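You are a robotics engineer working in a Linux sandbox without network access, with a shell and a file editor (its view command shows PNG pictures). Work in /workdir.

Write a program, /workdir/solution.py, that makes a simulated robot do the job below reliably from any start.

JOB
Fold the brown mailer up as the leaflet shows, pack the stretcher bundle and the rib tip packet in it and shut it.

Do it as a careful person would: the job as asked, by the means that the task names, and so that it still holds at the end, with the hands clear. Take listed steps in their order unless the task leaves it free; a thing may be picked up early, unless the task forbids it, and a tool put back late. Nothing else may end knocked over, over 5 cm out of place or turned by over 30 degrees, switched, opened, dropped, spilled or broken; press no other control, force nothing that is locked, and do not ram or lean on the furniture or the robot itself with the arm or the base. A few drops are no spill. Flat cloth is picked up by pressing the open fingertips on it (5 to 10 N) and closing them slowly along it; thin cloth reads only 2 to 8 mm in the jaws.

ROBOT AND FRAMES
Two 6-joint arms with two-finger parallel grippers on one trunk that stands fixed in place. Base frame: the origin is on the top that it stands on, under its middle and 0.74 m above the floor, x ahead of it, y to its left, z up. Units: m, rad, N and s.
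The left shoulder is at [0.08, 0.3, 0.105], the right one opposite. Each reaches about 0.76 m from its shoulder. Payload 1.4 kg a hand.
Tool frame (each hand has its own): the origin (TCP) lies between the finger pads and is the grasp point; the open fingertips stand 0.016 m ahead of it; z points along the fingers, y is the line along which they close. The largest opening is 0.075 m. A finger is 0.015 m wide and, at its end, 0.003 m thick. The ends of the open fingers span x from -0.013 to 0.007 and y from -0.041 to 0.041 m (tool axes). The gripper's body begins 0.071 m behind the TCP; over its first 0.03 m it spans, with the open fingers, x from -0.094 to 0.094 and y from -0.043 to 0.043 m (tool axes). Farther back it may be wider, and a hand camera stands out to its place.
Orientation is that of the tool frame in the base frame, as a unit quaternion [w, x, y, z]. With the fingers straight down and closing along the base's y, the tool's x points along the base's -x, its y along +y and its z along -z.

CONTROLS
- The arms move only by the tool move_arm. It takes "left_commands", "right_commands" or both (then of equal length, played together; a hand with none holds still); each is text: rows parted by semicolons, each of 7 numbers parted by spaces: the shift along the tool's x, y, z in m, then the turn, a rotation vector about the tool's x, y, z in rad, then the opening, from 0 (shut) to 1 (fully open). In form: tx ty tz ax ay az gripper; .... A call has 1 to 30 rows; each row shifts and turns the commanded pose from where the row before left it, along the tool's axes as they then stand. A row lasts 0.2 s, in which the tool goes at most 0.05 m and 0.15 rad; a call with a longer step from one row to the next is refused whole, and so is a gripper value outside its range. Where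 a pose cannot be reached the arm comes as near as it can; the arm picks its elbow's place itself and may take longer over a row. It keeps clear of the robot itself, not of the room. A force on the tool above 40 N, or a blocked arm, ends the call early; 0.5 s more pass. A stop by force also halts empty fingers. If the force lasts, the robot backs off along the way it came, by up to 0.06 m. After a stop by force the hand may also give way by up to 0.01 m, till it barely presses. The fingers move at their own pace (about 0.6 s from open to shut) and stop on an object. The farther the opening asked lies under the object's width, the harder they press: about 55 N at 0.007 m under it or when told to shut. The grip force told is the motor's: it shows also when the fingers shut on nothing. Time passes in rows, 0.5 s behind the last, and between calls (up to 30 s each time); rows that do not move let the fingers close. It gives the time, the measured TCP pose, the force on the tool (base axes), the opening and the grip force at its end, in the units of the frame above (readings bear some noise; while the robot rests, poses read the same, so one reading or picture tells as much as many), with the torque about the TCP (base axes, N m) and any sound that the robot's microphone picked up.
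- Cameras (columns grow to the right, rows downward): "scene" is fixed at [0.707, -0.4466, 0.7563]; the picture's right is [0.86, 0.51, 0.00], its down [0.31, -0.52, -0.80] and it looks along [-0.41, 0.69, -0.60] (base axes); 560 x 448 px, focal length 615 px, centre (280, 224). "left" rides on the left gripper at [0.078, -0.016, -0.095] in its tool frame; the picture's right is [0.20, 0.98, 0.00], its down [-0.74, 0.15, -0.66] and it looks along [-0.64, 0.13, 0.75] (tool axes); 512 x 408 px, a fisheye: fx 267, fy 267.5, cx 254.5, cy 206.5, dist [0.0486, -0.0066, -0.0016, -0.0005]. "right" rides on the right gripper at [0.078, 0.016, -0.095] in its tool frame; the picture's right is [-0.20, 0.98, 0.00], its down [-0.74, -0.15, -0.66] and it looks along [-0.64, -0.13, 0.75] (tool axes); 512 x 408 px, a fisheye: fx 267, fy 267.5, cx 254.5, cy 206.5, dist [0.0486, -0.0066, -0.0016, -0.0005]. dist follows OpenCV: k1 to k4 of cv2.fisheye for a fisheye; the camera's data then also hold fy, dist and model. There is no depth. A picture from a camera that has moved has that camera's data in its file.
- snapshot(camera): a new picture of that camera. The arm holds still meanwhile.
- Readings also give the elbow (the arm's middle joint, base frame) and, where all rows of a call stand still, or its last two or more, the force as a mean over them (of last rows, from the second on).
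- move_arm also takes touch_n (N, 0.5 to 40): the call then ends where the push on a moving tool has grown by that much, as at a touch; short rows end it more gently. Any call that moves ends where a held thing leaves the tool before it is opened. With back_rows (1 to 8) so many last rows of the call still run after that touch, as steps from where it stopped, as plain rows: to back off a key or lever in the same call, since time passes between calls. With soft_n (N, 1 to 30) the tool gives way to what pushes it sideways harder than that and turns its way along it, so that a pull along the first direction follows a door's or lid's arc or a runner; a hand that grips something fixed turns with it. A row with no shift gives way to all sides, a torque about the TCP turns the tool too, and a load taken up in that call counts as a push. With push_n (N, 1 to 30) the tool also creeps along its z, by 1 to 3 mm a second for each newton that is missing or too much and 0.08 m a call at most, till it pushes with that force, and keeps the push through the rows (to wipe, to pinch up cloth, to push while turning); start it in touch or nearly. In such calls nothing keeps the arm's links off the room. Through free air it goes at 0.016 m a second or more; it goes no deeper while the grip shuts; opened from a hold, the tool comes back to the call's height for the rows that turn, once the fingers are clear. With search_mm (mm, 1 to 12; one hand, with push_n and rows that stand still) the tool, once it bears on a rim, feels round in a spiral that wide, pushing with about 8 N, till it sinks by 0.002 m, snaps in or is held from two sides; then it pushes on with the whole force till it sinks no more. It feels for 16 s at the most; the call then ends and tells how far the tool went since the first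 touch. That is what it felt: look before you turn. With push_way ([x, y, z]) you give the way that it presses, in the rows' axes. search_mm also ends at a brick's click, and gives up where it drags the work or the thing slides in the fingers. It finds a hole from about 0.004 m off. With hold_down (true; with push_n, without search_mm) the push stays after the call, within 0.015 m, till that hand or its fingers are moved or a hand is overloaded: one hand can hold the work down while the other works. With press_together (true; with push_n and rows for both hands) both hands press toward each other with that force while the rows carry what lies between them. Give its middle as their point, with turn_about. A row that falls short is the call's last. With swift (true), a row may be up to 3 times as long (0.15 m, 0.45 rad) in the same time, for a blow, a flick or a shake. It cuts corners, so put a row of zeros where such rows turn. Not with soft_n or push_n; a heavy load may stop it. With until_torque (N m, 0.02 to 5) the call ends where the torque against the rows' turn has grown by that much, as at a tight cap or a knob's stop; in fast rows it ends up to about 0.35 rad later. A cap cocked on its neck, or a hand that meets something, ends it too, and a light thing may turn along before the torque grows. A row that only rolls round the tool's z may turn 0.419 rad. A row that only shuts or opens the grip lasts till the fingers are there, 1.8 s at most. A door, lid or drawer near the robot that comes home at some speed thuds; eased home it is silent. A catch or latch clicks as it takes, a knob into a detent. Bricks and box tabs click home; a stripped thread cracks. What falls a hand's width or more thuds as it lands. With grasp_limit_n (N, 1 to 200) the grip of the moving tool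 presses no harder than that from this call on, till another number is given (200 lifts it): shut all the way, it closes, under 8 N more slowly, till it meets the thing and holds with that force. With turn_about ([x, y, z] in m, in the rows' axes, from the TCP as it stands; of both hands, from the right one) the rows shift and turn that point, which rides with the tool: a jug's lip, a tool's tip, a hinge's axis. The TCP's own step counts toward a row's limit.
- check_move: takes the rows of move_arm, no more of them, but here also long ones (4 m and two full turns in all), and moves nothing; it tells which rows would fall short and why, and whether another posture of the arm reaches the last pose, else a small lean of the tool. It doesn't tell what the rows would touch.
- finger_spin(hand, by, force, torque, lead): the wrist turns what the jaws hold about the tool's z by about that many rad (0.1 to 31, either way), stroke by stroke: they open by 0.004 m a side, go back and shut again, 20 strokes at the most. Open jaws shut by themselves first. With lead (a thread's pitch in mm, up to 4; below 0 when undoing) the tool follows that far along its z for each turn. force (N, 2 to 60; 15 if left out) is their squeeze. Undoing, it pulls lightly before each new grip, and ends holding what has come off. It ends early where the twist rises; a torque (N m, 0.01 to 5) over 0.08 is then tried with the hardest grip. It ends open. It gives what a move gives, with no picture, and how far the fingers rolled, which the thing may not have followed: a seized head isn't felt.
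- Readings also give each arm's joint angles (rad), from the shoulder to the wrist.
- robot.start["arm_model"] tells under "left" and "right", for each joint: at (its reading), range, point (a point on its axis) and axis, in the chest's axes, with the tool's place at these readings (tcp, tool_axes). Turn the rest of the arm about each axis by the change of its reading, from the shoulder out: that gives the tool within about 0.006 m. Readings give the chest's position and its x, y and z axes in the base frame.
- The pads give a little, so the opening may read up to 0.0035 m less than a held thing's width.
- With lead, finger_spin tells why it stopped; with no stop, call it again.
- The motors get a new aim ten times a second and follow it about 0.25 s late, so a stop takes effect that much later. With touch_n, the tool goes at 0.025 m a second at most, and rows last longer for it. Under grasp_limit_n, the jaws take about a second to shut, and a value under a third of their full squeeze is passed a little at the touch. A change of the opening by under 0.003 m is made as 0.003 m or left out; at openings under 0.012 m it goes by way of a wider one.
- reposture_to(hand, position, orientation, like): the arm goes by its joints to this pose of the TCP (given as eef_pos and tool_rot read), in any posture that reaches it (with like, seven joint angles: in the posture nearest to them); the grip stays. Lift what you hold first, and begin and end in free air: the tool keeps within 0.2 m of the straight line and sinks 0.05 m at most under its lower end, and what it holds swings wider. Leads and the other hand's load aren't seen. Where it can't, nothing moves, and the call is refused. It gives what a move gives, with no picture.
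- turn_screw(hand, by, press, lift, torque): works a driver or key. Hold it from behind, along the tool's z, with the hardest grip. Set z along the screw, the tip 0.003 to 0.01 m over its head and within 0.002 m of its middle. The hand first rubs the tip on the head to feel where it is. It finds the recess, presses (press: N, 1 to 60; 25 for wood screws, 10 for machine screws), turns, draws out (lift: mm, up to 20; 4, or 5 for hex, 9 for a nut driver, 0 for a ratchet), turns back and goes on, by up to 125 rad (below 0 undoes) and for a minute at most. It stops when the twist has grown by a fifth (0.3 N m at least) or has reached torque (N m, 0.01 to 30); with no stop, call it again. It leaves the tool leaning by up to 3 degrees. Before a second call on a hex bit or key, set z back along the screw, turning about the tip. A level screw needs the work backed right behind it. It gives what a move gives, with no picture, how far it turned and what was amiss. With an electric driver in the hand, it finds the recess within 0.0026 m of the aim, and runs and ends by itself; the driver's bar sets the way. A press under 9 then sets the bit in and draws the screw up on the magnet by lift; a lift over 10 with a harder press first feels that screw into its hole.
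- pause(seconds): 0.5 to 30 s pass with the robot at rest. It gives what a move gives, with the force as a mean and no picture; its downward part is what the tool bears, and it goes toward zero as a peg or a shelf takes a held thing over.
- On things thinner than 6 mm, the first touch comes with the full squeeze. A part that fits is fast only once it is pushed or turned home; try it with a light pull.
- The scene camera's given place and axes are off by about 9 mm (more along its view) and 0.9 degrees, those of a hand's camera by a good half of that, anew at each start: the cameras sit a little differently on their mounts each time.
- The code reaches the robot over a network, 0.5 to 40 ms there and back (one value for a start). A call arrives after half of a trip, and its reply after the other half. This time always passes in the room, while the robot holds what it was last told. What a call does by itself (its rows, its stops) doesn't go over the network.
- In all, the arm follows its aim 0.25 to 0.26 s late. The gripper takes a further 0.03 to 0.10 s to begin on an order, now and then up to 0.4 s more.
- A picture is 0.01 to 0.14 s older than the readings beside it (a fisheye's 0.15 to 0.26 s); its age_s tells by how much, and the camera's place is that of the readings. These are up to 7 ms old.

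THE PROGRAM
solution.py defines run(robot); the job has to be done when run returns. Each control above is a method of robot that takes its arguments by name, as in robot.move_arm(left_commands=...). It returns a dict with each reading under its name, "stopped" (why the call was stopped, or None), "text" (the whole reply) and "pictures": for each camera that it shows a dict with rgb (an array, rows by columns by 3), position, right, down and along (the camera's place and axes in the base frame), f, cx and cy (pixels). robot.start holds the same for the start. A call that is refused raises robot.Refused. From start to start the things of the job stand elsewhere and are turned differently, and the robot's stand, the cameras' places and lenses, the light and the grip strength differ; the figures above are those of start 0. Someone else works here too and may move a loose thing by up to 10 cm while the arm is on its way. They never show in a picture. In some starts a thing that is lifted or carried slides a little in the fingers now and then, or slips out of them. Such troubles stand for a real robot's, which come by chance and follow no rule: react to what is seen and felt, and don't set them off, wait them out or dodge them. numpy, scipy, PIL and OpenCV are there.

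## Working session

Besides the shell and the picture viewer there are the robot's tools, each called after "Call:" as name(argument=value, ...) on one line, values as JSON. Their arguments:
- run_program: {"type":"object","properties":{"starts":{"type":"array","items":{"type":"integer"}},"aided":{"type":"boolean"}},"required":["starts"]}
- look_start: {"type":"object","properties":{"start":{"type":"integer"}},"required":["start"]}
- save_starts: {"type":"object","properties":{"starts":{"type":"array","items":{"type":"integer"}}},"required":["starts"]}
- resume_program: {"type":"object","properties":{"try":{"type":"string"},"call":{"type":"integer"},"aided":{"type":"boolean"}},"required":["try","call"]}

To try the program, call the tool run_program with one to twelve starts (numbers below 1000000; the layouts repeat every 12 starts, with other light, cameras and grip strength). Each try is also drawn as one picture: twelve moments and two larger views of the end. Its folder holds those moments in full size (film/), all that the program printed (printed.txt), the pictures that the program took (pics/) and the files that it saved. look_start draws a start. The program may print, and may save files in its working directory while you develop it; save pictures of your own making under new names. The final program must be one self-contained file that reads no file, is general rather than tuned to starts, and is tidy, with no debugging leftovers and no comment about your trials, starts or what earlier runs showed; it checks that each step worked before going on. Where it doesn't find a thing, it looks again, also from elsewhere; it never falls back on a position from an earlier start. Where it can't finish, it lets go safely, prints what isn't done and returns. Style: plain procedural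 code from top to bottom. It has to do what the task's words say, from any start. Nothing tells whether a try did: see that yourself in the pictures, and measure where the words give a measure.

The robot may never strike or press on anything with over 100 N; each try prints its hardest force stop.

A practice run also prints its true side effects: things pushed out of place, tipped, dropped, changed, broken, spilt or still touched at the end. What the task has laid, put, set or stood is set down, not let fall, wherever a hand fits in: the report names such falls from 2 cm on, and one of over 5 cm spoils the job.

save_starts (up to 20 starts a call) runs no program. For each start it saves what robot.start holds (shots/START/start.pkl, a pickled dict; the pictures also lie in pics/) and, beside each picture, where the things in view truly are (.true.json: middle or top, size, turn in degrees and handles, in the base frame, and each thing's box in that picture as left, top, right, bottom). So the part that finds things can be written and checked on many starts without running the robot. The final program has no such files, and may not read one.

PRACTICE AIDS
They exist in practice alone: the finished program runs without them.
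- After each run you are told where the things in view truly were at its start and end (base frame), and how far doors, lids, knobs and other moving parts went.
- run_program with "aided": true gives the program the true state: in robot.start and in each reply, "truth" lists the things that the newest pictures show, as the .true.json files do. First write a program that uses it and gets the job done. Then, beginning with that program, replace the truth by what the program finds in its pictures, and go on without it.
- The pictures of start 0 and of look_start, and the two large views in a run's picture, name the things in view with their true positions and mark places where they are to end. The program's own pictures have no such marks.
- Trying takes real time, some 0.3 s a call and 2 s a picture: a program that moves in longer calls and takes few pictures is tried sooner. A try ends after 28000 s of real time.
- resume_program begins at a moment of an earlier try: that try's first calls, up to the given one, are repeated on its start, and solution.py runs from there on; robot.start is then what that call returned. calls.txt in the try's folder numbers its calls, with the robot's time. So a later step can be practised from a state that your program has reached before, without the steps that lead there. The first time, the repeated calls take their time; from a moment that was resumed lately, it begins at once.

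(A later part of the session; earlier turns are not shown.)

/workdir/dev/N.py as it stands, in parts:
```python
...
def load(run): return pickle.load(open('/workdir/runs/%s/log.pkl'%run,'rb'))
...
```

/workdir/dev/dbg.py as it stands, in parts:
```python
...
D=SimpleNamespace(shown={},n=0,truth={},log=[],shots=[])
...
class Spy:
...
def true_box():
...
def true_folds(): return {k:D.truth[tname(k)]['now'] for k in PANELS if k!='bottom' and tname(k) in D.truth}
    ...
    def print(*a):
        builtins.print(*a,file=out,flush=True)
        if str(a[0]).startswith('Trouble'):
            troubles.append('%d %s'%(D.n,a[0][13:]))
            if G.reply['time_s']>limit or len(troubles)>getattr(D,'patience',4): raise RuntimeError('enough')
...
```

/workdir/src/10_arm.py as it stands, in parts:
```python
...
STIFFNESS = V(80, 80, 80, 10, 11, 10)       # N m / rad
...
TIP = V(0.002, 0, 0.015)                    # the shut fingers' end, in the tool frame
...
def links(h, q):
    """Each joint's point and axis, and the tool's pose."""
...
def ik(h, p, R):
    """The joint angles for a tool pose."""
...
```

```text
truly, at the start (base frame, m): brown mailer middle [0.242, 0.159, 0.002], turned 69.0 degrees; stretcher bundle middle [0.211, 0.468, 0.018], turned -124.0 degrees; brown mailer inside top [0.238, 0.16, 0.003], turned 69.0 degrees; rib tip packet middle [0.296, 0.584, 0.019], turned 147.0 degrees; brown mailer right front ear middle [0.364, 0.242, 0.002], turned to -0.0 degrees (shut 90.0, open 0.0); brown mailer right wall top middle [0.302, 0.315, 0.002], turned to 0.0 degrees (shut 90.0, open 0.0); brown mailer right inner wall middle [0.314, 0.347, 0.002], turned to 0.0 degrees (shut 90.0, open 0.0); brown mailer right outer wall middle [0.289, 0.282, 0.002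], turned to -0.0 degrees (shut 90.0, open 0.0); brown mailer front wall middle [0.322, 0.128, 0.002], turned to 0.0 degrees (shut 90.0, open 0.0); brown mailer right back ear middle [0.207, 0.302, 0.002], turned to 0.0 degrees (shut 90.0, open 0.0); brown mailer back wall middle [0.162, 0.189, 0.002], turned to -0.0 degrees (shut 90.0, open 0.0); goods board middle [0.238, 0.505, 0.005], turned 144.0 degrees; brown mailer right lid wing middle [0.124, 0.324, 0.002], turned to 0.0 degrees (shut 90.0, open 0.0); brown mailer left front ear middle [0.278, 0.015, 0.002], turned to -0.0 degrees (shut 90.0, open 0.0); brown mailer lid middle [0.084, 0.219, 0.002], turned to -0.0 degrees (shut 90.0, open 0.0); brown mailer left outer wall middle [0.195, 0.035, 0.002], turned to -0.0 degrees (shut 90.0, open 0.0)
truly, at the end (base frame, m): brown mailer middle [0.277, 0.026, 0.002], turned 87.0 degrees; stretcher bundle middle [0.298, 0.019, 0.012], turned 87.0 degrees; rib tip packet middle [0.253, 0.044, 0.013], turned -95.0 degrees; goods board middle [0.238, 0.505, 0.005], turned 144.0 degrees; brown mailer right wall top middle [0.282, 0.123, 0.065], turned to 82.1 degrees (shut 90.0, open 0.0); brown mailer right outer wall middle [0.282, 0.127, 0.033], turned to 89.6 degrees (shut 90.0, open 0.0); brown mailer right inner wall middle [0.281, 0.12, 0.035], turned to 97.2 degrees (shut 90.0, open 0.0); brown mailer right lid wing middle [0.28, 0.116, 0.039], turned to 89.1 degrees (shut 90.0, open 0.0); white tray middle [-0.145, 0.565, 0.015], turned 90.0 degrees
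truly, parts that move: brown mailer right front ear turns from 90 (shut) to 0 (open) degrees: -0 at the start, -27.9 to 172 on the way, 89.5 at the end; brown mailer right wall top turns from 90 (shut) to 0 (open) degrees: 0 at the start, 0 to 98.7 on the way, 82.1 at the end; brown mailer right inner wall turns from 90 (shut) to 0 (open) degrees: 0 at the start, 0 to 109.4 on the way, 97.2 at the end; brown mailer right outer wall turns from 90 (shut) to 0 (open) degrees: -0 at the start, -0.6 to 90.4 on the way, 89.6 at the end; brown mailer front wall turns from 90 (shut) to 0 (open) degrees: 0 at the start, -2.8 to 148.5 on the way, 89.2 at the end; brown mailer right back ear turns from 90 (shut) to 0 (open) degrees: 0 at the start, -2.9 to 172 on the way, 89.5 at the end; brown mailer back wall turns from 90 (shut) to 0 (open) degrees: -0 at the start, -0.2 to 143.8 on the way, 91.2 at the end; brown mailer right lid wing turns from 90 (shut) to 0 (open) degrees: 0 at the start, -1.5 to 172 on the way, 89.1 at the end
all done 372 []

start 166: the program ran to its end; ended at 666 s after 288 calls; force stops 0; side effects: spares board was pushed out of place; spares box flap is still touched; spares box left side is still touched; spares tips does not stay where it was left; spares box does not stay where it was left; picture: runs/083_start166/film.png
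truly, at the start (base frame, m): brown mailer middle [0.238, -0.134, 0.002], turned 110.0 degrees; stretcher bundle middle [0.125, 0.153, 0.018], turned -172.0 degrees; brown mailer inside top [0.234, -0.135, 0.003], turned 110.0 degrees; rib tip packet middle [0.267, 0.168, 0.019], turned 99.0 degrees; brown mailer left front ear middle [0.359, -0.219, 0.002], turned to -0.0 degrees (shut 90.0, open 0.0); brown mailer left inner wall middle [0.307, -0.323, 0.002], turned to 0.0 degrees (shut 90.0, open 0.0); brown mailer left wall top middle [0.295, -0.291, 0.002], turned to 0.0 degrees (shut 90.0, open 0.0); brown mailer left outer wall middle [0.283, -0.258, 0.002], turned to -0.0 degrees (shut 90.0, open 0.0); brown mailer left back ear middle [0.201, -0.276, 0.002], turned to 0.0 degrees (shut 90.0, open 0.0); brown mailer front wall middle [0.318, -0.104, 0.002], turned to 0.0 degrees (shut 90.0, open 0.0); goods board middle [0.17, 0.158, 0.005], turned 96.0 degrees; brown mailer back wall middle [0.157, -0.163, 0.002], turned to -0.0 degrees (shut 90.0, open 0.0); brown mailer left lid wing middle [0.117, -0.298, 0.002], turned to 0.0 degrees (shut 90.0, open 0.0); brown mailer right front ear middle [0.275, 0.009, 0.002], turned to -0.0 degrees (shut 90.0, open 0.0); brown mailer right inner wall middle [0.169, 0.056, 0.002], turned to 0.0 degrees (shut 90.0, open 0.0); brown mailer lid middle [0.079, -0.192, 0.002], turned to -0.0 degrees (shut 90.0, open 0.0)
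truly, at the end (base frame, m): brown mailer middle [0.239, 0.064, 0.058], turned 108.0 degrees; stretcher bundle middle [0.091, 0.186, 0.018], turned -164.0 degrees; brown mailer inside top [0.238, 0.064, 0.054], turned 108.0 degrees; rib tip packet middle [0.224, 0.076, 0.028], turned 108.0 degrees; brown mailer front wall middle [0.21, 0.053, 0.111], turned to 90.6 degrees (shut 90.0, open 0.0); brown mailer right front ear middle [0.18, 0.147, 0.09], turned to 89.5 degrees (shut 90.0, open 0.0); brown mailer back wall middle [0.209, 0.055, 0.004], turned to 91.2 degrees (shut 90.0, open 0.0); brown mailer right inner wall middle [0.178, 0.143, 0.06], turned to 98.4 degrees (shut 90.0, open 0.0); brown mailer right outer wall middle [0.177, 0.15, 0.06], turned to 89.6 degrees (shut 90.0, open 0.0); brown mailer left front ear middle [0.242, -0.039, 0.085], turned to 89.5 degrees (shut 90.0, open 0.0); brown mailer left inner wall middle [0.238, -0.035, 0.056], turned to 96.8 degrees (shut 90.0, open 0.0); brown mailer right wall top middle [0.148, 0.137, 0.06], turned to 80.9 degrees (shut 90.0, open 0.0); brown mailer left outer wall middle [0.241, -0.042, 0.055], turned to 89.6 degrees (shut 90.0, open 0.0); brown mailer left wall top middle [0.21, -0.049, 0.056], turned to 82.5 degrees (shut 90.0, open 0.0); brown mailer lid middle [0.131, 0.029, 0.02], turned to 15.0 degrees (shut 90.0, open 0.0); red rosette middle [0.115, 0.575, 0.021], turned 90.0 degrees
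truly, parts that move: brown mailer left front ear turns from 90 (shut) to 0 (open) degrees: -0 at the start, -27.8 to 172 on the way, 89.5 at the end; brown mailer left inner wall turns from 90 (shut) to 0 (open) degrees: 0 at the start, 0 to 109.8 on the way, 96.8 at the end; brown mailer left wall top turns from 90 (shut) to 0 (open) degrees: 0 at the start, 0 to 99.4 on the way, 82.5 at the end; brown mailer left outer wall turns from 90 (shut) to 0 (open) degrees: -0 at the start, -0.5 to 90.4 on the way, 89.6 at the end; brown mailer left back ear turns from 90 (shut) to 0 (open) degrees: 0 at the start, -4.5 to 172 on the way, 89.5 at the end; brown mailer front wall turns from 90 (shut) to 0 (open) degrees: 0 at the start, -2.8 to 148.1 on the way, 90.6 at the end; brown mailer back wall turns from 90 (shut) to 0 (open) degrees: -0 at the start, -0.5 to 143.4 on the way, 91.2 at the end; brown mailer left lid wing turns from 90 (shut) to 0 (open) degrees: 0 at the start, -1.4 to 1.2 on the way, -0.5 at the end
FAILED in the stretcher bundle: RuntimeError('enough') 288 ['265 the stretcher bundle: the mailer is not where it should be.', '277 the stretcher bundle: the mailer is not where it should be.', '288 the stretcher bundle: the right hand has no hold of the card.']

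start 167: the program ran to its end; ended at 815 s after 355 calls; force stops 0; side effects: none; picture: runs/083_start167/film.png
truly, at the start (base frame, m): brown mailer middle [0.242, 0.194, 0.002], turned 78.0 degrees; stretcher bundle middle [0.154, 0.603, 0.018], turned 115.0 degrees; brown mailer inside top [0.238, 0.195, 0.003], turned 78.0 degrees; rib tip packet middle [0.21, 0.471, 0.019], turned 26.0 degrees; goods board middle [0.172, 0.561, 0.005], turned 23.0 degrees; white tray middle [-0.195, 0.615, 0.015], turned 90.0 degrees; buffer spring middle [0.05, 0.975, 0.022], turned 90.0 degrees; short shaft middle [-0.015, 0.975, 0.097], turned 90.0 degrees; red rosette middle [0.115, 0.975, 0.021], turned 90.0 degrees; brown mailer right lid wing middle [0.1, 0.34, 0.002], turned to 0.0 degrees (shut 90.0, open 0.0); brown mailer right inner wall middle [0.285, 0.391, 0.002], turned to 0.0 degrees (shut 90.0, open 0.0); peg board middle [0.05, 1.005, 0.02], turned 90.0 degrees; brown mailer right back ear middle [0.186, 0.33, 0.002], turned to 0.0 degrees (shut 90.0, open 0.0); brown mailer left inner wall middle [0.199, -0.003, 0.002], turned to 0.0 degrees (shut 90.0, open 0.0); brown mailer right wall top middle [0.278, 0.357, 0.002], turned to 0.0 degrees (shut 90.0, open 0.0); square blue handle middle [0.115, 1.035, 0.037], turned 90.0 degrees
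truly, at the end (base frame, m): brown mailer middle [0.285, 0.031, 0.002], turned 88.0 degrees; stretcher bundle middle [0.302, 0.032, 0.012], turned -93.0 degrees; rib tip packet middle [0.258, 0.049, 0.013], turned -95.0 degrees; goods board middle [0.172, 0.561, 0.005], turned 23.0 degrees; brown mailer right wall top middle [0.288, 0.128, 0.065], turned to 81.8 degrees (shut 90.0, open 0.0); brown mailer right outer wall middle [0.288, 0.132, 0.033], turned to 89.6 degrees (shut 90.0, open 0.0); brown mailer right inner wall middle [0.288, 0.125, 0.035], turned to 97.5 degrees (shut 90.0, open 0.0); brown mailer right lid wing middle [0.287, 0.121, 0.039], turned to 89.1 degrees (shut 90.0, open 0.0)
truly, parts that move: brown mailer right lid wing turns from 90 (shut) to 0 (open) degrees: 0 at the start, -1.2 to 172 on the way, 89.1 at the end; brown mailer right inner wall turns from 90 (shut) to 0 (open) degrees: 0 at the start, 0 to 110 on the way, 97.5 at the end; brown mailer right back ear turns from 90 (shut) to 0 (open) degrees: 0 at the start, -2.8 to 172 on the way, 89.5 at the end; brown mailer left inner wall turns from 90 (shut) to 0 (open) degrees: 0 at the start, 0 to 108.1 on the way, 95.7 at the end; brown mailer right wall top turns from 90 (shut) to 0 (open) degrees: 0 at the start, 0 to 99.5 on the way, 81.8 at the end; brown mailer right outer wall turns from 90 (shut) to 0 (open) degrees: -0 at the start, -0.7 to 90.4 on the way, 89.6 at the end; brown mailer right front ear turns from 90 (shut) to 0 (open) degrees: -0 at the start, -26.6 to 172 on the way, 89.5 at the end; brown mailer back wall turns from 90 (shut) to 0 (open) degrees: -0 at the start, -0.3 to 143.6 on the way, 91.2 at the end
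all done 355 []
```

```bash
cd /workdir; cp -r src dev/src_083; echo == 162; sed -n '/== 12 /,$p' runs/083_start162/log.txt | cut -c1-200; echo == 158; sed -n '/== 12 /,$p' runs/083_start158/log.txt | cut -c1-200
```

```text
== 162
341 == 12 the right wing done t=772 box 279,7,0 th 20 |fw=91 bw=89 lt=59? Lfe=90 Lbe=90? Low=90 Lwt=82 Liw=97 Llw=89 Rfe=90 Rbe=90? Row=90 Rwt=82 Riw=97 Rlw=89?
   place [0. 0. 0.] 0 0
   343 S 181/198 m0.10 moved 5 err [-4  3  0] -2.3 
   348 S 369/463 m0.08 moved 2 err [-2  4  0] -1.2 
   350 R 149/186 m0.00 moved 3 err [-4  3  0] -2.5  dq [-0.  -0.1 -0.2 -0.4  0.  -1.1]
351 arc box 274,37,0 th -1 |l=9 lt=108 | r tip [-27 -13 150] err [2 2 9] 2deg w49.3
352 follow [0. 0. 0.] box 274,37,0 th -1 |l=14 lt=113 | r tip [-17 -12 143] err [4 3 5] 2deg w49.3
   lid angle 14 r 70
353 follow [-0.7 -0.3 -0.3] box 274,37,0 th -1 |l=11 lt=122 | r tip [-13 -13 134] err [0 2 0] 1deg w49.0
   lid angle 17 r 65
354 follow [-0.9 -0.9  0.1] box 274,37,0 th -1 |l=8 lt=131 | r tip [-15 -15 125] err [-8  0 -4] 2deg w47.5
   lid angle 17 r 59
355 follow [ 0.3 -1.2  0.4] box 274,37,0 th -1 | | r tip [-13 -17 118] err [-12  -2  -5] 2deg w47.5
   lid angle 20 r 56
356 follow [ 2.  -1.5  0.9] box 288,34,0 th -2 |lt=129 | r tip [  1 -18 114] err [-5 -3 -4] 1deg w47.5
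   lid angle 33 r 60
357 follow [ 2.5 -1.   1.2] box 290,35,0 th -2 |l=10 lt=127 | r tip [  5 -18 110] err [-6 -3 -2] 1deg w47.5
   lid angle 37 r 60
358 follow [ 3.4 -0.3  0.9] box 301,36,0 th -4 |l=13 | r tip [ 17 -15 105] err [1 0 1] 1deg w47.5
   lid angle 47 r 66
359 follow [3.3 0.1 0.5] box 301,37,0 th -4 |l=19 | r tip [ 21 -15 100] err [1 0 3] 1deg w47.5
   lid angle 52 r 68
360 follow [ 3.1  0.8 -0.4] box 301,37,0 th -4 |l=26 | r tip [ 23 -14  91] err [0 1 2] 1deg w47.9
   lid angle 58 r 67
361 follow [ 3.   0.9 -0.8] box 301,37,0 th -4 |l=32 | r tip [ 24 -13  83] err [-1  2  3] 1deg w47.9
   lid angle 63 r 66
362 follow [0. 0. 0.] box 302,37,0 th -4 | | r tip [ 22 -12  84] err [-2  3  4] 3deg w47.9
   lid angle 62 r 64
363 follow [ 0.3 -0.5 -0.6] box 303,35,0 th -5 |l=23 lt=121 | r tip [ 21 -13  88] err [-6  2  8] 4deg w50.0
   lid angle 58 r 62
364 follow [ 1.3 -0.1 -2.7] box 306,33,0 th -8 |l=20 lt=110 | r tip [ 26 -14  92] err [-7  1 11] 4deg w59.0
   lid angle 58 r 62
365 follow [ 2.7  1.6 -6.2] box 311,29,0 th -11 |l=17 lt=100 | r tip [ 32 -14  97] err [-8  0 17] 5deg w67.7
   lid angle 58 r 63
366 follow [ 2.6  2.6 -6. ] box 311,29,0 th -11 |l=18 lt=96 | r tip [ 33 -15  92] err [-10   0  20] 5deg w71.6
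   lid angle 61 r 59
367 follow [ 2.5  3.  -5.8] box 311,29,0 th -11 | | r tip [ 33 -15  91] err [-11   0  25] 5deg w71.6
   lid angle 62 r 59
368 follow [ 2.4  3.2 -5.7] box 311,29,2 th -11 pitch -2 roll 0 |l=21 | r tip [ 31 -14  90] err [-12   0  25] 5deg w71.6
   lid angle 62 r 57
  ! 369 stopped stopped in row 6 (right hand): the held thing left the tool; the commanded pose is now the measured one
  ! 371 heard thud, thud
   373 S NOT FOUND 0/1 m1.00 0/1 m1.00 108/118 m0.67 0/1 m1.00 111/123 m0.62
373 == 13 the lid done t=832 box 380,-399,0 th -13 |fw=90? bw=90? l=10? lt=76? Lfe=90? Lbe=90? Low=90? Lwt=82? Liw=97? Llw=89? Rfe=90? Rbe=90? Row=90? Rwt=82? Riw=97? Rlw=89?
375 == linger done t=863 box 380,-399,0 th -13 |fw=90? bw=90? l=10? lt=76? Lfe=90? Lbe=90? Low=90? Lwt=82? Liw=97? Llw=89? Rfe=90? Rbe=90? Row=90? Rwt=82? Riw=97? Rlw=89?
== 158
376 == 12 the right wing done t=796 box 278,0,0 th 13 |fw=91 bw=89 lt=60 Lfe=90 Lbe=90? Low=90 Lwt=82 Liw=97 Llw=89 Rfe=90? Rbe=90? Row=90 Rwt=82 Riw=98 Rlw=89?
   place [0. 0. 0.] 0 0
   378 S 332/363 m0.08 moved 5 err [8 3 0] 2.6 
   382 S 404/420 m0.08 moved 0 err [8 3 0] 2.5 
   384 R 191/219 m0.00 moved 6 err [4 6 0] 1.8  dq [-0.2 -0.2 -0.1 -0.4  0.5 -0.8]
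385 arc box 266,29,0 th -5 |l=7 lt=109 | r tip [-29 -15 148] err [0 0 8] 1deg w49.3
386 follow [0. 0. 0.] box 266,29,0 th -5 |l=13 lt=113 | r tip [-19 -14 143] err [2 0 5] 2deg w49.0
   lid angle 12 r 70
387 follow [ 0.2  0.8 -1.2] box 266,29,0 th -5 |lt=120 | r tip [-14 -13 134] err [0 2 0] 1deg w49.0
   lid angle 17 r 65
388 follow [ 0.2  0.4 -1. ] box 267,29,0 th -5 |l=9 lt=128 | r tip [-11 -15 126] err [-4  0 -3] 1deg w48.2
   lid angle 20 r 61
389 follow [ 0.6 -0.2 -0.3] box 269,29,0 th -4 | | r tip [ -9 -15 121] err [-9  0 -3] 2deg w47.9
   lid angle 22 r 59
390 follow [ 1.8 -0.6  0. ] box 269,28,0 th -4 |l=11 | r tip [ -5 -16 116] err [-11  -1  -1] 2deg w48.2
   lid angle 26 r 59
391 follow [ 3.3 -0.6 -0.1] box 299,23,0 th -6 |l=5 lt=125 | r tip [ 15 -19 105] err [ 3 -4 -6] 1deg w47.5
   lid angle 48 r 63
392 follow [ 2.6 -0.5  1.4] box 302,23,0 th -7 pitch 1 roll 0 |l=7 | r tip [ 18 -19  99] err [ 2 -4 -5] 2deg w47.9
   lid angle 52 r 63
393 follow [2.  0.1 2.3] box 302,24,0 th -7 |l=14 | r tip [ 21 -18  95] err [ 1 -2 -1] 1deg w48.2
   lid angle 55 r 65
394 follow [1.8 0.8 2.4] box 303,27,0 th -7 |l=19 lt=127 | r tip [ 21 -15  91] err [-1  0  2] 1deg w48.2
   lid angle 57 r 65
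395 follow [1.9 1.2 1.9] box 304,27,0 th -8 |l=26 | r tip [ 24 -14  87] err [0 1 6] 1deg w48.2
   lid angle 61 r 68
396 follow [1.8 1.8 0.4] box 304,27,0 th -8 |lt=125 | r tip [ 25 -14  86] err [1 1 5] 1deg w48.2
   lid angle 62 r 68
397 follow [ 1.5  2.4 -0.9] box 303,27,0 th -8 | | r tip [ 26 -13  85] err [1 2 5] 1deg w48.2
   lid angle 62 r 68
398 follow [0. 0. 0.] box 304,26,0 th -9 |lt=123 | r tip [ 28 -14  86] err [4 1 6] 1deg w48.2
   lid angle 63 r 69
399 follow [-0.7  0.9 -1.8] box 305,26,0 th -9 |l=21 | r tip [ 25 -14  90] err [-2  1  9] 3deg w48.2
   lid angle 60 r 66
400 follow [-0.3  2.2 -4.6] box 304,26,4 th -9 pitch -4 roll 0 |l=23 lt=110 | r tip [ 26 -12  93] err [-7  3 12] 4deg w58.7
   lid angle 57 r 62
401 follow [ 1.   2.6 -6.4] box 303,26,16 th -10 pitch -17 roll 0 |l=35 lt=101 | r tip [18 -9 94] err [-21   5  14] 7deg w66.2
   lid angle 51 r 51
402 follow [ 2.7  2.2 -6. ] box 305,23,24 th -12 pitch -25 roll 0 |fw=89 bw=84 l=53 lt=98 | r tip [ 14 -11  83] err [-27   4  11] 9deg w70.6
   lid angle 56 r 41
403 follow [ 3.9  1.9 -5.5] box 306,22,24 th -12 pitch -25 roll 0 | | r tip [ 16 -10  82] err [-27   4  17] 9deg w70.6
   lid angle 58 r 41
404 follow [ 4.   2.  -5.4] box 306,22,24 th -12 pitch -25 roll 0 | | r tip [ 15 -11  77] err [-28   3  12] 9deg w70.6
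   lid angle 64 r 38
  ! 405 stopped stopped in row 7 (right hand): the held thing left the tool; the commanded pose is now the measured one
   409 S NOT FOUND 0/1 m1.00 0/1 m1.00 0/1 m0.66 0/1 m1.00 0/1 m0.66
409 == 13 the lid done t=855 box 220,-481,0 th -141 pitch 16 roll -19 |fw=90 bw=89 l=8 lt=59 Lfe=90? Lbe=90? Low=90 Lwt=83 Liw=96? Llw=89 Rfe=90? Rbe=90 Row=90? Rwt=82 Riw=97 Rlw=88
411 == linger done t=887 box 220,-481,0 th -141 pitch 17 roll -19 |fw=90 bw=89 l=8 lt=58 Lfe=90? Lbe=90? Low=90 Lwt=83 Liw=96? Llw=88 Rfe=90? Rbe=90 Row=90? Rwt=82 Riw=97 Rlw=88
```

```bash
cd /workdir && echo == 156; sed -n '/== 12 /,$p' runs/083_start156/log.txt | cut -c1-170; for s in 157 159 160 161 164 165 167; do grep -E "lid angle" runs/083_start$s/log.txt | awk '{printf "%s/%s ",$3,$5}'; grep "== 13" runs/083_start$s/log.txt | grep -oE " l=[0-9]+\??| lt=[0-9]+\??" | tr -d '\n'; echo; done
```

```text
== 156
314 == 12 the right wing done t=708 box 275,0,0 th 12 |fw=91 bw=89 lt=60? Lfe=90 Lbe=90? Low=90 Lwt=82 Liw=98 Llw=88 Rfe=90 Rbe=90? Row=90 Rwt=81 Riw=98 Rlw=89?
   place [0. 0. 0.] 0 0
   316 S 350/356 m0.09 moved 9 err [ 9 -2  0] 2.2 
   320 S 417/434 m0.09 moved 0 err [ 8 -2  0] 2.1 
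   322 R 171/201 m0.00 moved 6 err [8 4 0] 0.9  dq [-0.1 -0.4 -0.3 -0.3  0.3 -0.2]
323 arc box 267,30,0 th -4 |bw=90 l=7 lt=113 | r tip [-30 -16 145] err [-1 -1  4] 1deg w49.0
324 follow [0. 0. 0.] box 267,30,0 th -4 |l=11 lt=115 | r tip [-20 -15 139] err [1 0 1] 1deg w49.0
   lid angle 11 r 66
325 follow [ 0.1  0.3 -0.4] box 268,30,0 th -4 |lt=122 | r tip [-16 -15 133] err [-2  0 -1] 1deg w48.0
   lid angle 15 r 64
326 follow [ 0.5  0.1 -0.3] box 268,30,0 th -4 |l=14 | r tip [-11 -15 129] err [-4  0  0] 1deg w48.0
   lid angle 19 r 63
327 follow [ 1.3  0.1 -0.5] box 268,30,0 th -4 |l=20 | r tip [ -4 -14 124] err [-4  0  0] 1deg w48.2
   lid angle 25 r 64
328 follow [ 2.  -0.  -0.7] box 268,30,0 th -4 |l=27 | r tip [  3 -15 118] err [-3  0  0] 1deg w48.2
   lid angle 32 r 64
329 follow [ 2.5 -0.1 -0.9] box 268,30,0 th -4 |l=33 | r tip [  9 -14 112] err [-3  1  1] 1deg w48.5
   lid angle 38 r 64
330 follow [ 2.9 -0.2 -1.1] box 268,30,0 th -4 |l=42 | r tip [ 15 -14 104] err [0 0 0] 0deg w48.5
   lid angle 47 r 65
331 follow [ 3.  -0.4 -1. ] box 268,30,0 th -4 |l=50 lt=120 | r tip [ 20 -15  95] err [ 1  0 -1] 0deg w48.5
   lid angle 54 r 65
332 follow [ 2.9 -0.6 -0.6] box 268,30,0 th -4 |l=58 | r tip [ 24 -14  86] err [ 2  0 -3] 1deg w48.5
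   lid angle 61 r 65
333 follow [ 2.7 -1.   0.2] box 268,30,0 th -4 |l=64 | r tip [ 25 -14  79] err [ 1  1 -1] 1deg w48.5
   lid angle 66 r 65
334 follow [0. 0. 0.] box 268,30,0 th -4 |l=68 lt=116 | r tip [ 26 -13  76] err [ 2  1 -4] 1deg w48.5
   lid angle 70 r 63
335 follow [-0.1 -0.9  1.3] box 268,30,0 th -4 |l=70 lt=110 | r tip [ 28 -14  77] err [ 1  1 -3] 1deg w48.5
   lid angle 72 r 63
336 follow [-0.2 -1.7  2.4] box 268,29,0 th -4 |fw=89 lt=104 | r tip [ 27 -17  78] err [-7 -2 -3] 3deg w57.8
   lid angle 71 r 56
337 follow [ 0.6 -1.5  2.6] box 268,29,0 th -4 |l=84 lt=95 | r tip [ 28 -22  69] err [-11  -6  -9] 5deg w66.0
   lid angle 83 r 50
338 follow [ 1.8 -1.2  3.6] box 268,29,0 th -4 |l=88 lt=92 | r tip [ 32 -22  67] err [-11  -7  -4] 4deg w70.3
   lid angle 86 r 51
339 follow [3.4 0.5 2.7] box 279,34,0 th -3 |l=91 lt=88 | r tip [ 43 -17  66] err [-1 -2  1] 1deg w70.3
   lid angle 90 r 61
340 follow [3.8 1.3 1.9] box 279,34,0 th -3 | | r tip [ 42 -17  65] err [-1 -2  0] 1deg w70.1
   lid angle 90 r 61
   344 S 382/388 m0.04 moved 13 err [ 8 -1  0] 1.6 l-7
344 == 13 the lid done t=765 box 279,34,0 th -3 |fw=89? bw=91? l=91? lt=88? Lfe=90? Lbe=90? Low=90 Lwt=82 Liw=97 Llw=89 Rfe=90? Rbe=90? Row=90? Rwt=81? Riw=98? Rlw=89?
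346 == linger done t=796 box 279,34,0 th -3 |fw=89? bw=91? l=91? lt=88? Lfe=90? Lbe=90? Low=90 Lwt=82 Liw=97 Llw=89 Rfe=90? Rbe=90? Row=90? Rwt=81? Riw=98? Rlw=89?
12/61 16/61 19/61 25/61 32/61 38/62 45/62 52/62 59/65 65/65 69/64 72/65 73/57 82/49 86/53 90/59 91/59  l=91? lt=88?
10/66 15/62 20/62 24/62 31/62 37/62 46/63 55/63 61/63 67/64 69/63 72/63 72/56 80/49 86/52 91/61 92/60  l=91? lt=88?
11/69 15/64 19/64 26/64 32/64 39/63 46/64 55/64 62/65 67/65 72/63 72/62 70/55 81/50 86/58 91/58 92/57  l=91? lt=88?
9/67 15/61 19/62 24/61 31/61 38/62 47/65 54/66 62/67 67/66 68/65 71/64 73/56 76/47 87/51 93/57 94/57  l=91? lt=88?
11/66 16/65 20/65 27/65 33/65 40/65 47/65 54/66 61/66 68/66 71/64 73/63 70/54 83/50 86/58 91/57 91/57  l=91? lt=88?
12/72 20/71 25/70 32/69 32/58 38/57 44/56 51/57 58/61 66/63 71/62 73/60 74/55 81/54 86/60 92/59 93/59  l=91? lt=88?
11/68 17/65 20/65 27/65 34/65 39/65 47/66 56/66 62/66 68/66 74/63 71/54 83/49 87/51 91/59 91/59  l=91? lt=88?
```

```bash
cd /workdir/dev && cat > b2.py <<'E'
from N import *
np.set_printoptions(linewidth=220,suppress=True)
for r,lo,hi in ((156,322,336),(162,350,362),(158,384,396),(165,348,360)):
    L=load('083_start%d'%r); h='right'; print(r)
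    for f in L['log']:
        if lo<=f['n']<=hi:
            c=f['command'][h]; p=np.array(f['r'][h+'_eef_pos']); w,x,y,z=f['r'][h+'_tool_rot']; R=Rotation.from_quat([x,y,z,w]).as_matrix()
            q=ik(h,p,R); tau=STIFFNESS*(ik(h,*c)-q); pts,axes,_,_=links(h,q); J=np.hstack([np.cross(axes,p+R@TIP-pts),axes])
            D.truth=f['truth']; F=true_folds(); W=np.linalg.lstsq(J*[1,1,1,.05,.05,.05]/np.sqrt(STIFFNESS)[:,None],tau/np.sqrt(STIFFNESS),rcond=None)[0]
            print('   ',f['n'],'l %.1f t %.0f bw %.1f wings %.1f %.1f'%(F['lid'],F['tuck'],F['back'],F['left wing'],F['right wing']),'tau',tau.round(2),'push',W[:3].round(1),'F',f['r'][h+'_contact_force'],'grip',f['r'][h+'_gripper_force'],'x %.0f'%(1000*true_box()[0][0]))
E
python3 b2.py
```

```text
156
    323 l 7.4 t 113 bw 90.5 wings 88.1 88.9 tau [ 0.23  1.71  2.19  0.53 -0.37  0.21] push [-0.4  0.1 -6.6] F [0.1, -0.2, 4.1] grip 1.4 x 275
    324 l 11.3 t 115 bw 91.2 wings 88.1 88.9 tau [-0.23  1.98  0.44  0.76 -0.31  0.21] push [4.  4.4 0.8] F [-1.8, -1.4, 2.7] grip 0.5 x 275
    325 l 10.2 t 122 bw 91.2 wings 88.1 88.9 tau [-0.45  1.78  0.67  0.64 -0.17  0.15] push [ 4.1  2.5 -0.5] F [-2.1, -1.1, 1.6] grip 0.5 x 276
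    326 l 14.3 t 123 bw 91.2 wings 88.1 88.9 tau [-0.66  1.92  0.76  0.52  0.03  0.1 ] push [ 4.8  2.  -1.3] F [-5.3, -2.5, 1.8] grip 0.5 x 276
    327 l 19.9 t 123 bw 91.2 wings 88.1 88.9 tau [-0.72  2.41  0.19  0.49  0.24  0.05] push [7.8 4.3 0.4] F [-3.9, -0.7, 2.7] grip 1.9 x 276
    328 l 26.6 t 123 bw 91.2 wings 88.1 88.9 tau [-0.7   2.39  0.26  0.37  0.41 -0.03] push [ 7.7  3.6 -0.4] F [-5.1, -2.6, 1.8] grip 2.0 x 276
    329 l 33.0 t 123 bw 91.2 wings 88.1 88.9 tau [-0.87  2.65  0.12  0.28  0.51 -0.12] push [ 9.7  3.5 -0.5] F [-5.1, -2.7, 3.1] grip 3.4 x 276
    330 l 42.0 t 121 bw 91.2 wings 88.1 88.9 tau [-0.7   2.25  0.51  0.15  0.6  -0.19] push [ 6.8  1.6 -2.3] F [-2.5, 0.8, 4.9] grip 3.2 x 276
    331 l 50.1 t 120 bw 91.2 wings 88.2 88.9 tau [-0.57  2.11  0.32  0.12  0.64 -0.21] push [ 7.   1.5 -1.9] F [-5.2, -1.0, 4.1] grip 3.0 x 276
    332 l 57.9 t 119 bw 91.2 wings 88.3 88.9 tau [-0.51  2.01 -0.12  0.17  0.62 -0.22] push [ 9.2  1.7 -0.5] F [-5.7, 0.8, 2.1] grip 3.6 x 276
    333 l 64.0 t 119 bw 91.2 wings 88.5 88.9 tau [-0.74  2.27 -0.34  0.19  0.52 -0.23] push [12.2  1.3 -0.2] F [-3.9, 0.9, 2.9] grip 3.3 x 276
    334 l 68.4 t 116 bw 91.2 wings 88.6 88.9 tau [ 0.48  0.5   1.12  0.19  0.73 -0.15] push [-4.  -1.  -2.9] F [6.8, 2.0, 4.6] grip 3.7 x 276
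    335 l 70.4 t 110 bw 91.2 wings 88.6 88.9 tau [ 0.19  0.39  1.89  0.33  0.65 -0.12] push [-6.9 -3.3 -4.6] F [3.2, 2.1, 5.3] grip 3.3 x 276
    336 l 69.7 t 104 bw 91.2 wings 88.6 88.8 tau [ 0.05  0.58  1.51  0.27  0.68 -0.23] push [-3.8 -2.4 -4. ] F [2.9, 1.9, 5.5] grip 1.0 x 276
162
    351 l 8.9 t 108 bw 90.8 wings 88.7 88.6 tau [ 0.43  1.83  2.57  0.66 -0.44  0.23] push [-1.1 -0.4 -7.6] F [-0.4, -0.4, 6.1] grip 1.2 x 274
    352 l 13.7 t 113 bw 91.2 wings 88.7 88.6 tau [ 0.01  1.64  1.    0.89 -0.38  0.23] push [ 1.7  2.1 -0.6] F [-0.8, -0.7, 1.5] grip 1.4 x 274
    353 l 11.2 t 122 bw 91.2 wings 88.7 88.6 tau [-0.05  1.5   0.94  0.92 -0.24  0.24] push [ 1.7  1.6 -0.2] F [-1.3, -0.7, 2.2] grip 0.2 x 274
    354 l 7.5 t 131 bw 91.2 wings 88.7 88.6 tau [-0.49  1.53  0.51  0.76  0.06  0.09] push [3.9 1.9 0.7] F [-3.0, -1.1, 2.2] grip 1.5 x 274
    355 l 8.0 t 131 bw 91.2 wings 88.7 88.6 tau [-1.15  1.58 -0.11  0.5   0.37 -0.03] push [7.2 2.3 1.9] F [-3.8, -0.4, 1.4] grip 1.8 x 274
    356 l 7.4 t 129 bw 91.2 wings 88.7 88.6 tau [-0.86  1.45 -0.21  0.28  0.41 -0.14] push [6.7 2.4 1.3] F [-4.5, -1.0, 0.0] grip 1.9 x 288
    357 l 9.9 t 127 bw 91.2 wings 88.7 88.6 tau [-1.07  1.96 -0.69  0.06  0.49 -0.13] push [10.2  4.2  1.8] F [-5.5, -1.7, 1.2] grip 2.9 x 290
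    358 l 13.1 t 126 bw 91.2 wings 88.7 88.6 tau [-0.97  2.01 -0.26  0.01  0.41 -0.16] push [ 9.  3. -0.] F [-5.5, -2.8, 2.2] grip 2.9 x 301
    359 l 19.1 t 126 bw 91.2 wings 88.7 88.6 tau [-0.53  2.77 -0.61  0.04  0.49 -0.2 ] push [12.6  5.5  0.6] F [-6.3, -3.3, 4.0] grip 2.3 x 301
    360 l 25.9 t 126 bw 91.2 wings 88.7 88.6 tau [-0.46  2.54  0.13 -0.1   0.53 -0.24] push [ 8.7  3.1 -2.5] F [-5.2, -2.8, 3.6] grip 3.1 x 301
    361 l 32.0 t 126 bw 91.2 wings 88.7 88.6 tau [-0.32  2.77  0.19 -0.15  0.67 -0.24] push [ 9.1  3.2 -3.3] F [-0.8, -0.3, 6.5] grip 3.5 x 301
    362 l 31.2 t 126 bw 91.2 wings 88.7 88.6 tau [ 0.37  0.34  3.16 -0.16  0.96 -0.19] push [-15.7  -4.9 -10.2] F [6.1, 0.7, 7.2] grip 4.2 x 302
158
    385 l 7.1 t 109 bw 90.6 wings 88.8 88.6 tau [-0.18  1.94  2.56  0.54 -0.52  0.21] push [ 1.4 -0.8 -8. ] F [-0.2, -0.5, 5.6] grip 0.8 x 279
    386 l 12.6 t 113 bw 91.2 wings 88.8 88.6 tau [-0.28  2.34  0.73  0.78 -0.4   0.2 ] push [ 4.6  4.7 -0.2] F [0.1, -1.6, 3.3] grip 0.8 x 279
    387 l 11.3 t 120 bw 91.2 wings 88.8 88.6 tau [-0.34  2.1   0.82  0.78 -0.26  0.19] push [ 4.3  3.1 -0.6] F [0.9, 0.1, 2.9] grip 0.8 x 279
    388 l 9.4 t 128 bw 91.2 wings 88.8 88.6 tau [-0.43  1.8   0.61  0.66 -0.03  0.13] push [ 4.3  2.4 -0.2] F [-2.1, -1.1, 0.9] grip 0.7 x 280
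    389 l 8.3 t 130 bw 91.2 wings 88.8 88.6 tau [-0.82  1.5   0.88  0.38  0.29  0.02] push [ 3.7  0.  -2.2] F [-3.4, -0.1, 1.0] grip 2.0 x 282
    390 l 11.3 t 129 bw 91.2 wings 88.8 88.6 tau [-1.13  1.91  0.24  0.18  0.61 -0.12] push [ 7.2  1.7 -0.9] F [-5.3, -0.2, 1.9] grip 2.8 x 282
    391 l 4.8 t 125 bw 91.2 wings 88.8 88.6 tau [-0.48  0.91  0.26  0.07  0.37 -0.11] push [ 2.9  0.3 -1.1] F [2.0, 1.9, 6.0] grip 52.1 x 312
    392 l 7.3 t 126 bw 91.2 wings 88.8 88.6 tau [-0.42  0.97 -0.27  0.02  0.12 -0.08] push [5.1 1.4 0.4] F [-2.2, -0.5, -0.1] grip 1.4 x 315
    393 l 13.6 t 126 bw 91.2 wings 88.8 88.6 tau [-0.38  1.58 -0.74  0.02 -0.04 -0.06] push [9.4 3.2 1.5] F [-3.9, -2.2, 0.8] grip 2.6 x 315
    394 l 19.3 t 127 bw 91.2 wings 88.8 88.6 tau [-0.42  1.75 -0.16 -0.08 -0.01 -0.06] push [ 7.4  2.1 -1. ] F [-5.3, -2.3, 1.7] grip 2.8 x 316
    395 l 25.9 t 126 bw 91.2 wings 88.8 88.6 tau [-0.05  2.35  0.37 -0.12  0.12 -0.16] push [ 6.6  2.2 -3.3] F [-3.9, -1.9, 4.0] grip 3.4 x 317
    396 l 26.7 t 125 bw 91.2 wings 88.8 88.6 tau [ 0.17  2.58  0.95 -0.19  0.2  -0.16] push [ 3.9  2.1 -5.4] F [-4.5, -3.1, 3.9] grip 3.8 x 317
165
    349 l 9.1 t 102 bw 90.8 wings 88.9 88.5 tau [-0.06  1.77  3.11  0.54 -0.46  0.18] push [  0.4  -2.3 -10.1] F [-0.6, 0.5, 7.3] grip 1.3 x 283
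    350 l 14.7 t 106 bw 91.2 wings 88.9 88.5 tau [-0.18  2.44  0.87  0.85 -0.35  0.18] push [ 4.3  4.8 -0.3] F [-2.4, -2.1, 3.3] grip 0.8 x 283
    351 l 22.6 t 106 bw 91.2 wings 88.9 88.5 tau [ 0.38  2.26  1.3   0.95 -0.33  0.24] push [ 1.7  3.8 -1.6] F [-2.7, -2.7, 1.2] grip 1.2 x 283
    352 l 28.3 t 108 bw 91.2 wings 88.9 88.5 tau [ 0.2   2.56  1.26  1.11 -0.39  0.23] push [ 3.7  3.7 -0.9] F [-1.7, -0.7, 3.7] grip 1.3 x 283
    353 l 34.9 t 109 bw 91.2 wings 88.9 88.5 tau [ 0.34  2.25  1.84  1.16 -0.35  0.23] push [ 1.4  1.2 -2.8] F [-0.6, -1.1, 3.0] grip 1.4 x 283
    354 l 37.6 t 117 bw 91.2 wings 88.9 88.5 tau [ 0.16  1.79  1.57  0.85 -0.02  0.11] push [ 0.9  0.4 -3. ] F [-1.1, 0.8, 1.9] grip 1.7 x 267
    355 l 42.0 t 118 bw 91.2 wings 88.9 88.5 tau [0.14 2.05 0.2  0.72 0.26 0.04] push [6.1 3.7 1.2] F [-4.8, -1.1, 0.2] grip 1.9 x 267
    356 l 47.7 t 118 bw 91.2 wings 88.9 88.5 tau [-0.43  1.51  0.29  0.36  0.33  0.01] push [ 5.   1.2 -0.4] F [-4.1, 0.7, 0.3] grip 2.2 x 267
    357 l 53.1 t 117 bw 91.2 wings 88.9 88.5 tau [-0.68  1.09  0.23  0.03  0.39 -0.06] push [ 3.9  0.  -1.3] F [-6.8, -0.8, 0.8] grip 2.4 x 268
    358 l 57.6 t 116 bw 91.2 wings 88.9 88.5 tau [-0.61  2.21 -1.32  0.03  0.32 -0.19] push [15.2  3.9  2.7] F [-5.8, -0.2, 0.8] grip 3.6 x 271
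    359 l 63.2 t 115 bw 91.2 wings 88.9 88.5 tau [-0.37  1.39 -0.36 -0.24  0.3  -0.14] push [ 6.9  1.9 -0.9] F [-6.3, -1.4, 1.6] grip 3.7 x 273
    360 l 68.5 t 108 bw 91.2 wings 88.9 88.6 tau [ 0.57 -0.19  2.04 -0.07  0.65 -0.1 ] push [-12.   -2.4  -6. ] F [5.6, 1.8, 4.3] grip 2.6 x 274
```

```bash
cd /workdir; echo == 158; sed -n '/== 9 /,/== 10 /p' runs/083_start158/log.txt | grep -v "place\|^[0-9]* follow.*XX" | cut -c1-170 | head -64
```

```text
== 158
269 == 9 the stretcher bundle done t=613 box 261,-2,0 th -16 |fw=89? bw=89? Lfe=90? Lbe=90 Low=90 Lwt=82 Liw=97 Rfe=90 Rbe=90 Row=90 Rwt=81 Riw=98
   271 L 173/210 m0.09 moved 5 err [6 0 0] 1.8  dq [-0.2 -0.2 -0.3 -0.5 -0.7  0.3]
272 before pinch box 261,-2,0 th -16 | | l tip [-52  64 116] err [2 2 0] 1deg w33.5
274 lid held box 262,-2,0 th -16 | | l tip [-53  64 114] err [ 1  2 -2] 1deg w2.2
   276 R 154/181 m0.01 moved 3 err [4 2 0] 2.3  dq [-0.1 -0.1 -0.1  0.2  0.5 -0. ]
278 follow [0. 0. 0.] box 262,-2,0 th -16 | | r tip [-77 -37 212] err [ 0 -2 -1] 1deg w45.4
   tuck angle 3 r 43
279 follow [ 0.1  0.3 -0.1] box 266,-1,0 th -14 |lt=10 | r tip [-59 -36 210] err [ 4 -1  2] 1deg w55.1
   tuck angle 29 r 46
280 follow [-0.1  0.9 -0.8] box 267,-1,0 th -13 |l=2 lt=15 | r tip [-59 -34 204] err [-5  0  7] 1deg w65.9
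   tuck angle 38 r 42
281 follow [ 2.   1.5 -3.3] box 268,0,0 th -12 |bw=91 lt=17 | r tip [-59 -31 191] err [-11   4  10] 3deg w69.1
   tuck angle 52 r 32
282 follow [ 4.5  1.1 -5.3] box 270,0,0 th -12 | | r tip [-58 -28 180] err [-12   6  14] 4deg w69.1
   tuck angle 70 r 25
283 follow [ 4.6  0.6 -5.2] box 270,0,0 th -11 | | r tip [-58 -27 177] err [-11   7  17] 4deg w69.1
   tuck angle 77 r 24
284 follow [ 4.5  0.5 -5.3] box 270,1,0 th -11 |lt=18 | r tip [-60 -26 171] err [-10   8  18] 5deg w69.1
   tuck angle 89 r 21
285 follow [ 4.4  0.5 -5.4] box 270,1,0 th -11 | | r tip [-62 -26 167] err [-10   8  19] 5deg w69.1
   tuck angle 100 r 19
286 follow [ 4.2  0.7 -5.6] box 270,1,0 th -11 | | r tip [-62 -26 165] err [-7  8 22] 5deg w69.1
   tuck angle 106 r 19
287 follow [ 3.7  1.2 -5.8] box 270,1,0 th -11 |lt=17 | r tip [-63 -26 164] err [-4  8 25] 5deg w69.1
   tuck angle 108 r 19
288 follow [ 3.1  1.7 -6. ] box 271,1,0 th -11 |lt=22 | r tip [-73 -31 141] err [-9  3  6] 3deg w69.1
   tuck angle 167 r 30
   294 S 276/368 m0.07 moved 8 err [9 3 0] 3.3 
Trouble with the tuck flap: the fold of the tuck has not held.
294 FAILED box 265,-1,0 th -15 |fw=89? bw=91? lt=6? Lfe=90? Lbe=90? Low=90 Lwt=82 Liw=97 Rfe=90 Rbe=90 Row=90 Rwt=81 Riw=98 | l tip [-136  496  115] err [ 0 -2  0] 1deg w
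   297 S 284/363 m0.07 moved 0 err [9 3 0] 3.2 
   299 L 177/211 m0.11 moved 5 err [ 6 -2  0] 2.3  dq [-0.3 -0.2 -0.3 -0.5 -0.6  0.2]
300 before pinch box 265,-1,0 th -15 | | l tip [-52  63 116] err [1 1 0] 0deg w34.2
302 lid held box 266,-1,0 th -14 | | l tip [-53  65 113] err [ 1  2 -2] 1deg w2.2
   304 R 128/168 m0.01 moved 5 err [3 3 0] 2.0  dq [-0.2 -0.1 -0.   0.2  0.8 -0.2]
306 follow [0. 0. 0.] box 266,-1,0 th -14 | | r tip [-77 -36 211] err [ 0 -1 -2] 0deg w45.4
   tuck angle 3 r 41
307 follow [ 0.  -0.   0.4] box 268,-1,0 th -13 |lt=16 | r tip [-56 -37 208] err [ 7 -2 -1] 2deg w55.1
   tuck angle 34 r 46
308 follow [-0.9  0.5  0.4] box 268,0,0 th -13 |lt=19 | r tip [-59 -35 202] err [-5  0  5] 1deg w65.9
   tuck angle 41 r 41
309 follow [ 0.7  0.8 -1.4] box 270,0,0 th -12 |lt=21 | r tip [-60 -32 193] err [-11   3  12] 3deg w69.1
   tuck angle 52 r 34
310 follow [ 4.2  1.3 -5.3] box 272,1,0 th -11 |l=4 | r tip [-57 -28 180] err [-10   7  15] 4deg w69.1
   tuck angle 71 r 28
311 follow [ 4.3  0.8 -5.4] box 272,1,0 th -11 |lt=19 | r tip [-59 -26 174] err [-11   8  15] 4deg w69.1
   tuck angle 82 r 24
312 follow [ 4.5  0.4 -5.4] box 273,1,0 th -10 | | r tip [-61 -26 170] err [-11   8  16] 5deg w69.1
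   tuck angle 92 r 22
313 follow [ 4.4  0.3 -5.4] box 273,1,0 th -10 | | r tip [-62 -26 166] err [-10   8  17] 5deg w69.1
   tuck angle 104 r 20
314 follow [ 4.3  0.4 -5.5] box 273,1,0 th -10 | | r tip [-62 -26 165] err [-7  8 21] 5deg w69.1
   tuck angle 106 r 20
315 follow [ 3.8  0.9 -5.8] box 273,2,0 th -10 |lt=24 | r tip [-70 -30 146] err [-10   5   7] 4deg w69.1
   tuck angle 156 r 27
316 follow [ 4.6  0.3 -5.2] box 273,2,0 th -10 |lt=22 | r tip [-71 -30 143] err [-7  5  8] 3deg w69.1
   tuck angle 160 r 29
Trouble with the tuck flap: the finger did not get round with the tuck flap.
321 FAILED box 268,0,0 th -13 |fw=90? bw=91? lt=8? Lfe=90? Lbe=90? Low=90 Lwt=82 Liw=97 Rfe=90 Rbe=90 Row=90 Rwt=81 Riw=98 | l tip [-134  494  116] err [ 0 -4  1] 1deg w3
   324 S 285/361 m0.07 moved 8 err [9 3 0] 3.0 
   326 L 173/225 m0.11 moved 5 err [ 6 -1  0] 1.9  dq [-0.2 -0.1 -0.3 -0.4 -0.7  0.4]
327 before pinch box 268,0,0 th -13 | | l tip [-52  63 117] err [2 1 1] 0deg w34.2
329 lid held box 268,0,0 th -13 |Riw=98 | l tip [-54  64 114] err [ 0  2 -2] 1deg w2.2
   331 R 120/165 m0.01 moved 5 err [4 3 0] 2.0  dq [-0.2 -0.2 -0.1  0.1  0.6 -0.4]
```

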